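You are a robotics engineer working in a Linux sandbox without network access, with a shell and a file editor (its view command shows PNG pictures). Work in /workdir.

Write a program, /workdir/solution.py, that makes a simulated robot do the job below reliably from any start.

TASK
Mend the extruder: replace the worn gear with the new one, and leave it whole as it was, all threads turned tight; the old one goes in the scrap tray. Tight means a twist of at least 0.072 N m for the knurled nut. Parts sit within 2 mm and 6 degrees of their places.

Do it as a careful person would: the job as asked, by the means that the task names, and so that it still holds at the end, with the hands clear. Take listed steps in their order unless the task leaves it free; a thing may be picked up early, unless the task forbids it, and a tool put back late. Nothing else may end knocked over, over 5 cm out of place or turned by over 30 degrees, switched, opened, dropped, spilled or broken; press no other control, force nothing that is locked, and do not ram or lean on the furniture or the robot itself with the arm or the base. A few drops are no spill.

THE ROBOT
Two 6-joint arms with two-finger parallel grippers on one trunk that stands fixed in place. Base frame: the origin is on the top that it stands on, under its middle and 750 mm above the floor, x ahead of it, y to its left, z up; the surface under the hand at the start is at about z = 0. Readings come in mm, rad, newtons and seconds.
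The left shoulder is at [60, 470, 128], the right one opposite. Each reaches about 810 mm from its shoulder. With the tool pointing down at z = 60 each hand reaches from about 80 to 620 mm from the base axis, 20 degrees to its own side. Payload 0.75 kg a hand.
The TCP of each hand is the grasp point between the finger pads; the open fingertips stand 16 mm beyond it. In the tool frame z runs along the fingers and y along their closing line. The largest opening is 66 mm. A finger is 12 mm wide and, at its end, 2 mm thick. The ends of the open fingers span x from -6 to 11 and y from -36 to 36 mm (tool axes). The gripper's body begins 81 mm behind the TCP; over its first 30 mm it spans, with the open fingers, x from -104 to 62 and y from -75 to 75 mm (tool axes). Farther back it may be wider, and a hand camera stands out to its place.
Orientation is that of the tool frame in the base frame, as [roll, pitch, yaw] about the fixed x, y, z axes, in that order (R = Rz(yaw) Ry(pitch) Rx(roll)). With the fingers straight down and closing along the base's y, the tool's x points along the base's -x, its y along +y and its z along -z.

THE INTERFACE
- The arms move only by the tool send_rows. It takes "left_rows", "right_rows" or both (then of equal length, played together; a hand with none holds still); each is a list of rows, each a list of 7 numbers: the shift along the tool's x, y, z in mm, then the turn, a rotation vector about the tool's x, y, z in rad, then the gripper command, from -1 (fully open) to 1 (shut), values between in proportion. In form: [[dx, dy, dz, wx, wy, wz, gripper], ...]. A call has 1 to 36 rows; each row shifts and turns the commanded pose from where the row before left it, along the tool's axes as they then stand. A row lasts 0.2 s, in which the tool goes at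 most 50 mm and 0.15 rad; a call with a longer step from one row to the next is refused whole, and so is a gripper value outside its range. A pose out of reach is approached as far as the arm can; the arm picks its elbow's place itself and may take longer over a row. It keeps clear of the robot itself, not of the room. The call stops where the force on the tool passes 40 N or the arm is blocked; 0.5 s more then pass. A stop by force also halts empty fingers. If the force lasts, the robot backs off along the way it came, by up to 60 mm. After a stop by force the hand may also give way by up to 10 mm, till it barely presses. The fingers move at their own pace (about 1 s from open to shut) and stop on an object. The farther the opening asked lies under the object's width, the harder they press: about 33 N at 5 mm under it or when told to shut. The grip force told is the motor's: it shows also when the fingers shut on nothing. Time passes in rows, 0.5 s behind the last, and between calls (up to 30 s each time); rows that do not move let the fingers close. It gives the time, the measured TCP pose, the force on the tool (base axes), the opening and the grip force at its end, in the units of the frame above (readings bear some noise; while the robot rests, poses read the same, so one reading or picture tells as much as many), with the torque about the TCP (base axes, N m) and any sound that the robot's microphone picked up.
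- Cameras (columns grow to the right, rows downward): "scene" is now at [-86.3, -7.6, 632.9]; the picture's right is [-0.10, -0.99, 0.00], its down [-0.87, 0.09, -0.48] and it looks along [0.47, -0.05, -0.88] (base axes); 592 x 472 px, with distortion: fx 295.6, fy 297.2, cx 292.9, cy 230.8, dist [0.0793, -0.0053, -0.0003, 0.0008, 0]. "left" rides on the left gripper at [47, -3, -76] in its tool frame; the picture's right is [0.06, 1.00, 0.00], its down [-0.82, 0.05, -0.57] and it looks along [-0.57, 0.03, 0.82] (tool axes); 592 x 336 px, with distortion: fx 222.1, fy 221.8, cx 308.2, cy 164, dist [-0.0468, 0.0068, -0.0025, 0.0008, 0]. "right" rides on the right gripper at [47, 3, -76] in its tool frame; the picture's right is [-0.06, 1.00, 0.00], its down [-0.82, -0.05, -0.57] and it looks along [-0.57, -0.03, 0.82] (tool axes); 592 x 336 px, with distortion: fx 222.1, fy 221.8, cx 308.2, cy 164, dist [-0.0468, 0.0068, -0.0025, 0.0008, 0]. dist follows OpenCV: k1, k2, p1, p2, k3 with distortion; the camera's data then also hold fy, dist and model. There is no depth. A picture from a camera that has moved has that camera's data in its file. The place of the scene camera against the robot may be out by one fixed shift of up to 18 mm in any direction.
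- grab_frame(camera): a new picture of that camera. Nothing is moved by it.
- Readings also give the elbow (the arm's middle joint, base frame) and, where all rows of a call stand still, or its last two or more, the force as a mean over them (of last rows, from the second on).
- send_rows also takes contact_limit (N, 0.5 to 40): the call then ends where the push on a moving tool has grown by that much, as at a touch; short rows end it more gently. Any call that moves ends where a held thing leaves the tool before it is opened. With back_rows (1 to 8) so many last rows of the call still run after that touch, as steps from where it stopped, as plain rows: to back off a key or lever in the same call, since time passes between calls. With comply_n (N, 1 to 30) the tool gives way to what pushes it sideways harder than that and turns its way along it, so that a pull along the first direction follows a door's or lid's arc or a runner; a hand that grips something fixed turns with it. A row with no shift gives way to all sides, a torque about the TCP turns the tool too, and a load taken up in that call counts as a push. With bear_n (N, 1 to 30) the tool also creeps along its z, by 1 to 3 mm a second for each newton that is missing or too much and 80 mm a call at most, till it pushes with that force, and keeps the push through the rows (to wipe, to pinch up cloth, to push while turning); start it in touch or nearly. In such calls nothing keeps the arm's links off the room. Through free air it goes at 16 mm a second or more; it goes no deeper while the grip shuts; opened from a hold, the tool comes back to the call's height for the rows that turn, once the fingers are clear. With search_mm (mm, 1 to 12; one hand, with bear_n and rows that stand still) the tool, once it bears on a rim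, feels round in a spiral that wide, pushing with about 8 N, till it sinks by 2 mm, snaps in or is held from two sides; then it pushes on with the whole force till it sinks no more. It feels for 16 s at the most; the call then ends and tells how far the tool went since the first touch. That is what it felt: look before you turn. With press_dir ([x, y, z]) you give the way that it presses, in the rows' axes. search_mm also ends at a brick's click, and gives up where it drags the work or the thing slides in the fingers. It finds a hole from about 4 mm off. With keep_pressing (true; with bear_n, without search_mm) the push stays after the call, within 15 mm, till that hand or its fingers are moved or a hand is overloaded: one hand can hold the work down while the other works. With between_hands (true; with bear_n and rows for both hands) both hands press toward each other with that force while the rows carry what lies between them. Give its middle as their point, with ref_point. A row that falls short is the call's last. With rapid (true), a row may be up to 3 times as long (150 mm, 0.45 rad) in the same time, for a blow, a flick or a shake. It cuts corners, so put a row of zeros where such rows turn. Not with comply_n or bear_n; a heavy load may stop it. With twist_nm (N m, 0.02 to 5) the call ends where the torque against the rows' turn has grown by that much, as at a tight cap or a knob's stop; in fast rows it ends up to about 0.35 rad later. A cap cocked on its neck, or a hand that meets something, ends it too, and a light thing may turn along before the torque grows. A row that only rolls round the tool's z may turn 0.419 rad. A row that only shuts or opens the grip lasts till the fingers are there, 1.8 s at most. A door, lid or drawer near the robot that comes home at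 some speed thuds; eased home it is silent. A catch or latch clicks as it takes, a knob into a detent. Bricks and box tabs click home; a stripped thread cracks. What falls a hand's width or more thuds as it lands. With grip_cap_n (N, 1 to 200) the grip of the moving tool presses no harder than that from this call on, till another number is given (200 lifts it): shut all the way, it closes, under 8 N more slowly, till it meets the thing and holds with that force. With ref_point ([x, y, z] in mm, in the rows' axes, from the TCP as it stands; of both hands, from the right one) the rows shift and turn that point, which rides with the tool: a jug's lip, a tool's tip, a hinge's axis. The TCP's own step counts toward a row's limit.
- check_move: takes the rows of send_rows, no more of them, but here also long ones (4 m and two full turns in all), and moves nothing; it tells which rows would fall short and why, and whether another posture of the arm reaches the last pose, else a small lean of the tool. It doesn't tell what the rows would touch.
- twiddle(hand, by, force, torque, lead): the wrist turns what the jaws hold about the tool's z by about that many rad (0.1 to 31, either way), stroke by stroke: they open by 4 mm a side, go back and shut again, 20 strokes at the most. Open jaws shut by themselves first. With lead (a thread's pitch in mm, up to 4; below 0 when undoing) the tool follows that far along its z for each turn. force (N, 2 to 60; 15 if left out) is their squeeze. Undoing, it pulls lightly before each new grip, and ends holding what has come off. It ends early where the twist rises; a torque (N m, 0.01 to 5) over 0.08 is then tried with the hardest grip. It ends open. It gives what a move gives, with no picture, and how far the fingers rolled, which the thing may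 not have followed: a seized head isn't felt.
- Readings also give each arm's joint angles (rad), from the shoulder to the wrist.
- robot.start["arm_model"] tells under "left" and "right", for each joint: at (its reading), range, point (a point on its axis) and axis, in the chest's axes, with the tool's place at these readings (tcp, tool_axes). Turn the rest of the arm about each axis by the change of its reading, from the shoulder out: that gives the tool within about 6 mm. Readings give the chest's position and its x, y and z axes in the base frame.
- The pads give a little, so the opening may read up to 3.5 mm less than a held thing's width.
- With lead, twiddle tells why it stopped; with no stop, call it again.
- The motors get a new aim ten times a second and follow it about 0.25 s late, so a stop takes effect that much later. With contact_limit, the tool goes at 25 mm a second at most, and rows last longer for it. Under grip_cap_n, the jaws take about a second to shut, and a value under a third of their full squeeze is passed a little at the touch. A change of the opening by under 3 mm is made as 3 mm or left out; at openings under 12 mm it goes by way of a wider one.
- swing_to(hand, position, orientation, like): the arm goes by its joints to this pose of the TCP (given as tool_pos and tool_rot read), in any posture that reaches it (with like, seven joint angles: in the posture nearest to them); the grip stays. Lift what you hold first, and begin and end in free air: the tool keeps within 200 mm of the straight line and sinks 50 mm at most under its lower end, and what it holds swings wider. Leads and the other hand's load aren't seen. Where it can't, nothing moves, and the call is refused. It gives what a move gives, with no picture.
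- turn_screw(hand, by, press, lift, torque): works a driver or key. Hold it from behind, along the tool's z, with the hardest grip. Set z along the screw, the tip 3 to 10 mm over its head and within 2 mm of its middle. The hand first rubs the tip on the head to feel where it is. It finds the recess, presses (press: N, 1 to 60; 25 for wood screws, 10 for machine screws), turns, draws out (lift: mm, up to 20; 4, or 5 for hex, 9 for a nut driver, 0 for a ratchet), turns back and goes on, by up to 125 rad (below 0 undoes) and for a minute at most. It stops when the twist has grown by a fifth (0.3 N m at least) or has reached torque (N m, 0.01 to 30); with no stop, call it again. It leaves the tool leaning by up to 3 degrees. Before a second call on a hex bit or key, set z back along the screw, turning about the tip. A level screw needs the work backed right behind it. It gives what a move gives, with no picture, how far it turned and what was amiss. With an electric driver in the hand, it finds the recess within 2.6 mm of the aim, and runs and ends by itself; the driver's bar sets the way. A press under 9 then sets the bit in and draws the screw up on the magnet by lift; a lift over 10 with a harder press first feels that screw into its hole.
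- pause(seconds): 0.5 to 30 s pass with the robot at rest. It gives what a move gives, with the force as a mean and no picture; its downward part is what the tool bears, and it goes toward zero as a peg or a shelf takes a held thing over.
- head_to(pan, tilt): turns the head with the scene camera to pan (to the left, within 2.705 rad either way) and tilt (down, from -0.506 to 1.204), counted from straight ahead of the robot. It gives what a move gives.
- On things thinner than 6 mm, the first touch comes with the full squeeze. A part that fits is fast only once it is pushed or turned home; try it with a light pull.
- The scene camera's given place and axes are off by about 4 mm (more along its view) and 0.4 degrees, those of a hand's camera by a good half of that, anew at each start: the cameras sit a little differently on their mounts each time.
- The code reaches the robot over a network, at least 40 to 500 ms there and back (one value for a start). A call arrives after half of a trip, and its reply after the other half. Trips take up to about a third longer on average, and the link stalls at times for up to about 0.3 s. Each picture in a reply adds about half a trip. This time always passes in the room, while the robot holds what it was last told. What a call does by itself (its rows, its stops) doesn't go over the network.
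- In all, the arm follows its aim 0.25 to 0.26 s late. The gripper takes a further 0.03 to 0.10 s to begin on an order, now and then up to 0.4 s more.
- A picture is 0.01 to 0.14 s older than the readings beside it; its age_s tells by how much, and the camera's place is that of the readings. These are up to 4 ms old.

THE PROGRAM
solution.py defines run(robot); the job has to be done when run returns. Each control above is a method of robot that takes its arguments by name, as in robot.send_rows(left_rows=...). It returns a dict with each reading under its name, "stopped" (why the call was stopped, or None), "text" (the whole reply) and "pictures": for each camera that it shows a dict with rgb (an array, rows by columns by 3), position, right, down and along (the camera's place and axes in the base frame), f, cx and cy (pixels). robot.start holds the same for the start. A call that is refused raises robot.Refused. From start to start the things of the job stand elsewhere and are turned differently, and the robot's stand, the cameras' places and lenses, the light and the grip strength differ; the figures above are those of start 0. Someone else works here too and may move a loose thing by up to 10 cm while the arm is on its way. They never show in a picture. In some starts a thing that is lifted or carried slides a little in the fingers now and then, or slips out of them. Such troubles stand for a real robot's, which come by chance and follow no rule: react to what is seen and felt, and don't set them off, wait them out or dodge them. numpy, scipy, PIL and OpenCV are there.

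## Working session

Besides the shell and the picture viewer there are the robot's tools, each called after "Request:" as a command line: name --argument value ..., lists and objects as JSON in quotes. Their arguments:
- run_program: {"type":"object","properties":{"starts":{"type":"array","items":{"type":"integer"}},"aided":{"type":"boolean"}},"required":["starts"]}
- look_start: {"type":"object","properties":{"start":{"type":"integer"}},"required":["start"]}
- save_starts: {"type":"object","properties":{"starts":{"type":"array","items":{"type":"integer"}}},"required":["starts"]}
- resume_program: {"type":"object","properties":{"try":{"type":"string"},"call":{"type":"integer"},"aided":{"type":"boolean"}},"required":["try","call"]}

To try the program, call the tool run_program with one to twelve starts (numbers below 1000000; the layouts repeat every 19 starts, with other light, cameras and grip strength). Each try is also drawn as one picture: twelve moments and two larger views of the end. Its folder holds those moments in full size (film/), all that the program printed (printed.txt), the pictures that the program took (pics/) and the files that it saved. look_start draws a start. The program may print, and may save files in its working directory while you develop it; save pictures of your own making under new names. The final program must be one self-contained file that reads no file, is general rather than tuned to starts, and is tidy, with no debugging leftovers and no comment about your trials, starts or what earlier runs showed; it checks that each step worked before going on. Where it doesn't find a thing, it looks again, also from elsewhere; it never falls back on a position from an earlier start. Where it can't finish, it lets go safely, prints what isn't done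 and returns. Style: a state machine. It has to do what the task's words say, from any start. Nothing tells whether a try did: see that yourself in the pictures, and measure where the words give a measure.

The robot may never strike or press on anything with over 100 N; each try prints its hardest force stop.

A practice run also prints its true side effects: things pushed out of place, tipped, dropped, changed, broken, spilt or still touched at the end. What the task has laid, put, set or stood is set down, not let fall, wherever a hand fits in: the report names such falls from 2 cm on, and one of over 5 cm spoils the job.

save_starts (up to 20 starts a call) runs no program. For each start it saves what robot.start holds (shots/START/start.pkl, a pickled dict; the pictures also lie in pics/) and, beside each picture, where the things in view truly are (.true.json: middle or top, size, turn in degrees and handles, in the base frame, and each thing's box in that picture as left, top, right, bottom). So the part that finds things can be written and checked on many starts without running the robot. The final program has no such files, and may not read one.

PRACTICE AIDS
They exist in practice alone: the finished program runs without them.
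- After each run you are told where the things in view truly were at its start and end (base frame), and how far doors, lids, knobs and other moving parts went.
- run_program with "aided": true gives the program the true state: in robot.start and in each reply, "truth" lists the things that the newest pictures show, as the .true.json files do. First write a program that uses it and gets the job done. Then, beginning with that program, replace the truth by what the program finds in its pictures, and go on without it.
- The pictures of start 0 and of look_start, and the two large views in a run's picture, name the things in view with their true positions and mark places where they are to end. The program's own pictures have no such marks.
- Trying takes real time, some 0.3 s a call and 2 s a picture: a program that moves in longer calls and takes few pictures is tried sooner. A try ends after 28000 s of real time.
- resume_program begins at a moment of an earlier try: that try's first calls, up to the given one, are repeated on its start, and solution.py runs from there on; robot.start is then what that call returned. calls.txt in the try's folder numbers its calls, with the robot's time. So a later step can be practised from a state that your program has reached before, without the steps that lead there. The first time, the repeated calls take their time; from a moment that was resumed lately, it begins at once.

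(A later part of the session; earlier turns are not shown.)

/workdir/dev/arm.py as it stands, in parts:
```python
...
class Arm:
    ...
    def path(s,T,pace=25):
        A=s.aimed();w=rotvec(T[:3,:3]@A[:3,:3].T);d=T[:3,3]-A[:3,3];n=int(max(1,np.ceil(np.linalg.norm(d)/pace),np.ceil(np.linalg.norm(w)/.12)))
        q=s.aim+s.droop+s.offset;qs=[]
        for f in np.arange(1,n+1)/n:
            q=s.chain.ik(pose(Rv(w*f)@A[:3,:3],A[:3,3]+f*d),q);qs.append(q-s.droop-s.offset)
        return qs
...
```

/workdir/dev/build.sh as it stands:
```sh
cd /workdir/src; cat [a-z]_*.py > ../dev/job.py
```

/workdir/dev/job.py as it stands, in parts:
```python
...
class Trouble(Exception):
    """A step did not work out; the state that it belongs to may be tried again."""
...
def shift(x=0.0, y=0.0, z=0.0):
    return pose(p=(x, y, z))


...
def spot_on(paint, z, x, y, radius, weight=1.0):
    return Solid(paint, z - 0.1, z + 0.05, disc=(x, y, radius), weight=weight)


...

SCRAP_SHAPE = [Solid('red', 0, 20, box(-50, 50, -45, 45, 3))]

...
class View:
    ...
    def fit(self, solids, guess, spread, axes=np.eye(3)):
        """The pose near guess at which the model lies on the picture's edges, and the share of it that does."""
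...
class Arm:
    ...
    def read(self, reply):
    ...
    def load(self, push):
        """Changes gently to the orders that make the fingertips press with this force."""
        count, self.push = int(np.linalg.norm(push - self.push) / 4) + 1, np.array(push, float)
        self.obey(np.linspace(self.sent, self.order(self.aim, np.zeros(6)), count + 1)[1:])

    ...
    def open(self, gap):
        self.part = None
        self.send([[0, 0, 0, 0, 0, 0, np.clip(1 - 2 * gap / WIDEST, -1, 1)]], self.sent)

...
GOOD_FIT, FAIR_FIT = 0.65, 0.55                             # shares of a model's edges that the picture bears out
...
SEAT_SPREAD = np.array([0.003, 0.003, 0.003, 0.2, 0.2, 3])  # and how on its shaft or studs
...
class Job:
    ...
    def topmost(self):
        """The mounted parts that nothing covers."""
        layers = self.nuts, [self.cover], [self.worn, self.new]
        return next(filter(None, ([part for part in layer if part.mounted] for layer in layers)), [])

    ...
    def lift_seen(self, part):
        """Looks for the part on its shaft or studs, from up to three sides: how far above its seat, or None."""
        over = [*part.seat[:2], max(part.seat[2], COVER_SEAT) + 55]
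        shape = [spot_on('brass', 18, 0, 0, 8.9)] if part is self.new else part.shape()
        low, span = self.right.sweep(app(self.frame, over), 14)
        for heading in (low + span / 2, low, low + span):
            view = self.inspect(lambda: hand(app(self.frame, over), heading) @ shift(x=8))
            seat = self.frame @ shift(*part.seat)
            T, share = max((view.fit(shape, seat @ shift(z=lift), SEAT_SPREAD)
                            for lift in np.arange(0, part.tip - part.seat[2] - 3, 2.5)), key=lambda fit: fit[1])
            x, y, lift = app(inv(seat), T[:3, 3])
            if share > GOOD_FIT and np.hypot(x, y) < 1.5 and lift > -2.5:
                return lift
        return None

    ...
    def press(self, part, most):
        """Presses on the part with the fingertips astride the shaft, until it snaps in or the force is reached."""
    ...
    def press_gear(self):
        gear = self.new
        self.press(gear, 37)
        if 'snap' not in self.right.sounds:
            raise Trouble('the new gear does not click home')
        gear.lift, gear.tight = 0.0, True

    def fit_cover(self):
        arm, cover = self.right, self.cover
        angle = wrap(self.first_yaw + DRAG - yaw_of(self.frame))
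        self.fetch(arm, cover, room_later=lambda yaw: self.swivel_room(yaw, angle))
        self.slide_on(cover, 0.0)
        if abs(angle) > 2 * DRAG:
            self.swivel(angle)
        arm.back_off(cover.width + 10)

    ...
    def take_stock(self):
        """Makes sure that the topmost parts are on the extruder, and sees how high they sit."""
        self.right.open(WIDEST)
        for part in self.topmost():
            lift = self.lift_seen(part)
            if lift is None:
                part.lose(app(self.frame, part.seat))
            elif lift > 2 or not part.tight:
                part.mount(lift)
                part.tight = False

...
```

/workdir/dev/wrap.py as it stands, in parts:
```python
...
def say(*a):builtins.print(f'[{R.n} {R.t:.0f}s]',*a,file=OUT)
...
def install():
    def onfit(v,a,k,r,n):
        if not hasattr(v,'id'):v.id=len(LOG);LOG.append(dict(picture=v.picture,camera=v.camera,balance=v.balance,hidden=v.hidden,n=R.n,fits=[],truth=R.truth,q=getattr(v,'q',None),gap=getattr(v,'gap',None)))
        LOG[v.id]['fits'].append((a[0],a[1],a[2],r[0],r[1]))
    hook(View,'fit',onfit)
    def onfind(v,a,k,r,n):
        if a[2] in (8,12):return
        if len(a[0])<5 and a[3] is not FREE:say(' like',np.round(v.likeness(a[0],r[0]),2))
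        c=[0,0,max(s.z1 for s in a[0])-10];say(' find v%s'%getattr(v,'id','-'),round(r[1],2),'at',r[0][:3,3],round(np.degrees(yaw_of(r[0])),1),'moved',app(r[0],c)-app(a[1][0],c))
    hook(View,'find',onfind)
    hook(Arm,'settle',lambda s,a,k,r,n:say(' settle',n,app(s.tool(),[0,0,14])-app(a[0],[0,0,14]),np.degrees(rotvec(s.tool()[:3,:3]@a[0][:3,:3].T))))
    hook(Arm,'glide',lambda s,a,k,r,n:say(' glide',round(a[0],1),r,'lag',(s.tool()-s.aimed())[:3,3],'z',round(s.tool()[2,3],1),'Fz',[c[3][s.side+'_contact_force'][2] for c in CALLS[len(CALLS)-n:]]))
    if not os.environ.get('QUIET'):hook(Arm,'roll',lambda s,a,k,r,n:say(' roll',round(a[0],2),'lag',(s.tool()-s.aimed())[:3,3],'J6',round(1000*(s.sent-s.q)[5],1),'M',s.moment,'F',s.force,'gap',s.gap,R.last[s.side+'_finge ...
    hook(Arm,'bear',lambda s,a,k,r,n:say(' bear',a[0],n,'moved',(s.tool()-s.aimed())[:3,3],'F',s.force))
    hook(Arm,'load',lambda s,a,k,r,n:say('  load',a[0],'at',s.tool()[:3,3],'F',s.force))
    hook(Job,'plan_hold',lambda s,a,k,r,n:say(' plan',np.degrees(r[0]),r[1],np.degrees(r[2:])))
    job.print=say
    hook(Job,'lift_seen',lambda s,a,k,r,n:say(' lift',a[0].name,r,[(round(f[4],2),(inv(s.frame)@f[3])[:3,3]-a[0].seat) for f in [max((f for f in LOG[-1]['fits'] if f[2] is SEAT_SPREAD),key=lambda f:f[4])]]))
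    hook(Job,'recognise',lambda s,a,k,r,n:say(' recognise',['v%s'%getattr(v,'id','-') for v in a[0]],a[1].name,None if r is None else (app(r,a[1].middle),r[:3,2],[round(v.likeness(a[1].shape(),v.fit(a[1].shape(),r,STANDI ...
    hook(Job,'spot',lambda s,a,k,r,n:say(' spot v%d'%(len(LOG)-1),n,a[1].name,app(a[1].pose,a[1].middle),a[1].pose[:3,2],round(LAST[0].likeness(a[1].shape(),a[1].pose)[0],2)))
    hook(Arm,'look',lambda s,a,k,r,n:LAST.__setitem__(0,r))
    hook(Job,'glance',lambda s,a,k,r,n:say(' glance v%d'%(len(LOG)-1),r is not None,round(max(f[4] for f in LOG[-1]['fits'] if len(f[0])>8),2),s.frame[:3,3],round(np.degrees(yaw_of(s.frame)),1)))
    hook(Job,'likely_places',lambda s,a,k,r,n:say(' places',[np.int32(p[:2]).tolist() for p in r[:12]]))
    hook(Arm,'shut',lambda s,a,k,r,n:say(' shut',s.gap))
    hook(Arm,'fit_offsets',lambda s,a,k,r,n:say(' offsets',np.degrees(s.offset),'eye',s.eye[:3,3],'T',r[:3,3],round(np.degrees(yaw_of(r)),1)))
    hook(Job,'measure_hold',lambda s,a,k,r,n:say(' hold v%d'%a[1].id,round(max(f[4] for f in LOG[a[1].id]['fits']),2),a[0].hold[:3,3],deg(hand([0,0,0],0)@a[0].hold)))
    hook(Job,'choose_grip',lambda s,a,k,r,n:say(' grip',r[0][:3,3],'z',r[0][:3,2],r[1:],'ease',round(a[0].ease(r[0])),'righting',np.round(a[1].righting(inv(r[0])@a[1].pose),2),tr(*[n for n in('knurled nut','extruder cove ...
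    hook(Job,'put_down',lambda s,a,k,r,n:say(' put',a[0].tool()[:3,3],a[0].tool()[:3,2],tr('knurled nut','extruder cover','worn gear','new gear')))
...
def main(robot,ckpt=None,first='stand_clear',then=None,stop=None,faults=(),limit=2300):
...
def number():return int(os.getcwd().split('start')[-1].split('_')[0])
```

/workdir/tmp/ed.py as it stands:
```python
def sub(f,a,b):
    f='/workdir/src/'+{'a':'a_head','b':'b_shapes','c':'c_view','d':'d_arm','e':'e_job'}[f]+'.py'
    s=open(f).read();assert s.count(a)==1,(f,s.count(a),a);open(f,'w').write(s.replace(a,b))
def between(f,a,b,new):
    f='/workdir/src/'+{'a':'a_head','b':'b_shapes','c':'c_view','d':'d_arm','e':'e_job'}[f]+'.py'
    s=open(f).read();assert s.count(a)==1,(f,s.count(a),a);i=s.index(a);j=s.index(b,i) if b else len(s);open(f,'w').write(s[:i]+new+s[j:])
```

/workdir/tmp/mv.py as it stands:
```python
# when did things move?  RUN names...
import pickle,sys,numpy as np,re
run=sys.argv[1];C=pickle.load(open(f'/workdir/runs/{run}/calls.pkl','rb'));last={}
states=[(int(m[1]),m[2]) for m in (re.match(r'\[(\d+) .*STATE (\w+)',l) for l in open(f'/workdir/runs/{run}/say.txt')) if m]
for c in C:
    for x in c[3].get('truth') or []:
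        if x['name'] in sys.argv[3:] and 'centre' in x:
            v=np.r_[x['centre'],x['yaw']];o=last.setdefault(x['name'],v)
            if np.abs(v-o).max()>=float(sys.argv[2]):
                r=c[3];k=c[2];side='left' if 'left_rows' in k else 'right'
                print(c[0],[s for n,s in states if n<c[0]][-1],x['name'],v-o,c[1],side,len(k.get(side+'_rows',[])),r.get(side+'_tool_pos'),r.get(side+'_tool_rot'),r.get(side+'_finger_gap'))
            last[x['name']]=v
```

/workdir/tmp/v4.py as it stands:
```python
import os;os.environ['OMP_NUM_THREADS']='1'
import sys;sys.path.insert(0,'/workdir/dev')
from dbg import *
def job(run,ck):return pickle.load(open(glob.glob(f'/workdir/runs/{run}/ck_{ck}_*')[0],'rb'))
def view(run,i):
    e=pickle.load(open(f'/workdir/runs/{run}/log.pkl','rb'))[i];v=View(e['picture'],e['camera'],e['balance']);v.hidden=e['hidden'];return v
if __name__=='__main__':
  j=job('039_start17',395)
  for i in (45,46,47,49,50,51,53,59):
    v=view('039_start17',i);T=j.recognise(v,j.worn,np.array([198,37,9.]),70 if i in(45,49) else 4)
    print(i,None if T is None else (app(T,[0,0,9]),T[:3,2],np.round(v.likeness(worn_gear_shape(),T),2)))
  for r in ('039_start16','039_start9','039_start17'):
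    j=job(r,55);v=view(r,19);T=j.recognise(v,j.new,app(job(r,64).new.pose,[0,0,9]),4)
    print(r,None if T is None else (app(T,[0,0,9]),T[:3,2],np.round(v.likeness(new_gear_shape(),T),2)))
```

```bash
cd /workdir/tmp; cat > e49.py <<'EOF'
from ed import *
sub('e',"""        shape = [spot_on('brass', 18, 0, 0, 8.9)] if part is self.new else part.shape()
""","""        shape, spread, least = part.shape(), SEAT_SPREAD, GOOD_FIT
        if part is self.new:
            shape, spread, least = NEW_GEAR_FACE, SEAT_SPREAD + [0, 0, 0, 0.5, 0.5, 0], FAIR_FIT
""")
sub('e',"view.fit(shape, seat @ shift(z=lift), SEAT_SPREAD)","view.fit(shape, seat @ shift(z=lift), spread)")
sub('e',"if share > GOOD_FIT and np.hypot(x, y) < 1.5 and lift > -2.5:","if share > least and np.hypot(x, y) < 2 and lift > -2.5:")
sub('b',"SCRAP_SHAPE = ","NEW_GEAR_FACE = [spot_on('brass', 18, 0, 0, 9.15)]      # on its shaft, its wall mirrors the plate and does not show\nSCRAP_SHAPE = ")
between('e',"        self.press(gear, 37)","    def fit_cover","""        try:
            self.press(gear, 37)
        finally:
            if 'snap' in self.right.sounds:
                gear.lift, gear.tight = 0.0, True
        if not gear.tight:
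            raise Trouble('the new gear does not click home')

""")
sub('e',"""        for part in self.topmost():
            lift = self""","""        for part in self.topmost():
            if part is self.new and part.tight:
                continue
            lift = self""")
EOF
python e49.py; cd ..; sh dev/build.sh; sed -i 's/if f\[2\] is SEAT_SPREAD/if f[2][5]==3/' dev/wrap.py; cd tmp; python smoke.py; python - <<'EOF'
import pickle,glob,re,numpy as np
# per-run nominal statistics: glance shares, lift results, tighten evidence
for d in sorted(glob.glob('/workdir/runs/043_*')):
    t=open(d+'/say.txt').read()
    g=np.array(re.findall(r'glance v\d+ True (\S+)',t),float)
    lifts=re.findall(r'lift (knurled nut|cover) (\S+) \[\((\S+),',t)
    C=pickle.load(open(d+'/calls.pkl','rb'));tw=[(c[2]['twist_nm'],'torque grew' in (c[3].get('stopped') or '')) for c in C if c[2].get('twist_nm',0)>.06]
    print(d[-2:],'glance',np.percentile(g,[0,10,50]).round(2),[(a[0],b[:4],c) for a,b,c in lifts],''.join(('T' if a>.11 else 't') if b else '-' for a,b in tw),re.findall(r'HEARD (\w+)',t), len(re.findall('tug',t)))
EOF
```

```text
undefined set()
attrs set()
unused {'__init__', 'run', 'moment'}
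long lines []
65 glance [0.58 0.78 0.84] [('k', '-0.0', '0.79'), ('k', '0.07', '0.96')] TTTT ['pop', 'snap'] 0
66 glance [0.75 0.83 0.88] [('k', '0.03', '0.83'), ('k', '-0.1', '0.94')] TTTT ['pop', 'snap'] 0
67 glance [0.75 0.77 0.85] [('k', '-0.1', '0.85'), ('k', '0.04', '0.94')] TTTT ['pop', 'snap'] 0
68 glance [0.6  0.71 0.86] [('k', '-0.0', '0.9'), ('k', '0.03', '0.96')] TTTT ['pop', 'snap'] 0
69 glance [0.74 0.81 0.86] [('k', '-0.0', '0.84'), ('k', '0.03', '0.98')] TTTT ['pop', 'snap'] 0
70 glance [0.64 0.76 0.82] [('k', '0.07', '0.81'), ('k', '-0.1', '0.86')] TTTT ['pop', 'snap'] 0
71 glance [0.83 0.88 0.9 ] [('k', '-0.3', '0.86'), ('k', '-0.0', '0.88')] TTTT ['pop', 'snap'] 0
72 glance [0.79 0.82 0.88] [('k', '0.06', '0.85'), ('k', '0.20', '0.96')] TTTT ['pop', 'snap'] 0
73 glance [0.77 0.83 0.89] [('k', '-0.1', '0.84'), ('k', '0.28', '0.88')] TTTT ['pop', 'snap'] 0
74 glance [0.82 0.85 0.89] [('k', '-0.1', '0.86'), ('k', '0.10', '0.92')] TTTT ['pop', 'snap'] 0
75 glance [0.68 0.76 0.83] [('k', '-0.0', '0.73'), ('k', '0.00', '0.92')] TTTT ['pop', 'snap'] 0
76 glance [0.77 0.8  0.89] [('k', '-0.1', '0.89'), ('k', '0.12', '0.93')] TTTT ['pop', 'snap'] 0
```

```bash
cd /workdir; rm -rf tmp/src_v7; cp -r src tmp/src_v7; cat > solution.py <<'EOF'
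import sys,os;sys.path.insert(0,'/workdir/dev')
import wrap as W
D,F='drop','fool'
FAULTS={77:[(D,0,1,.2,0),(D,4,1,.9,0)],
78:[(D,1,1,.1,0),(D,2,2,.8,0)],
79:[(D,2,1,.1,0),(D,0,2,.95,0)],
80:[(D,3,1,.15,0),(D,1,2,.7,0)],
81:[(D,4,1,.8,0),(F,'fit_nut',1,'frame',-30,60,20)],
82:[(D,0,1,0,0),(D,3,2,.3,0)],
83:[(D,1,1,.35,0),(D,4,1,1,0)],
84:[(D,3,1,0,0),(D,2,2,1,0)],
85:[(D,4,1,.2,0),(D,1,2,1,0)],
86:[(D,2,1,.4,0),(D,3,3,0,0)],
87:[(D,0,1,.4,0),(D,4,1,.65,0)],
88:[(D,3,1,.3,0),(D,0,2,.3,0)]}
def run(robot): W.main(robot,faults=FAULTS.get(W.number(),()),limit=2700)
EOF
```

```text
(no output)
```

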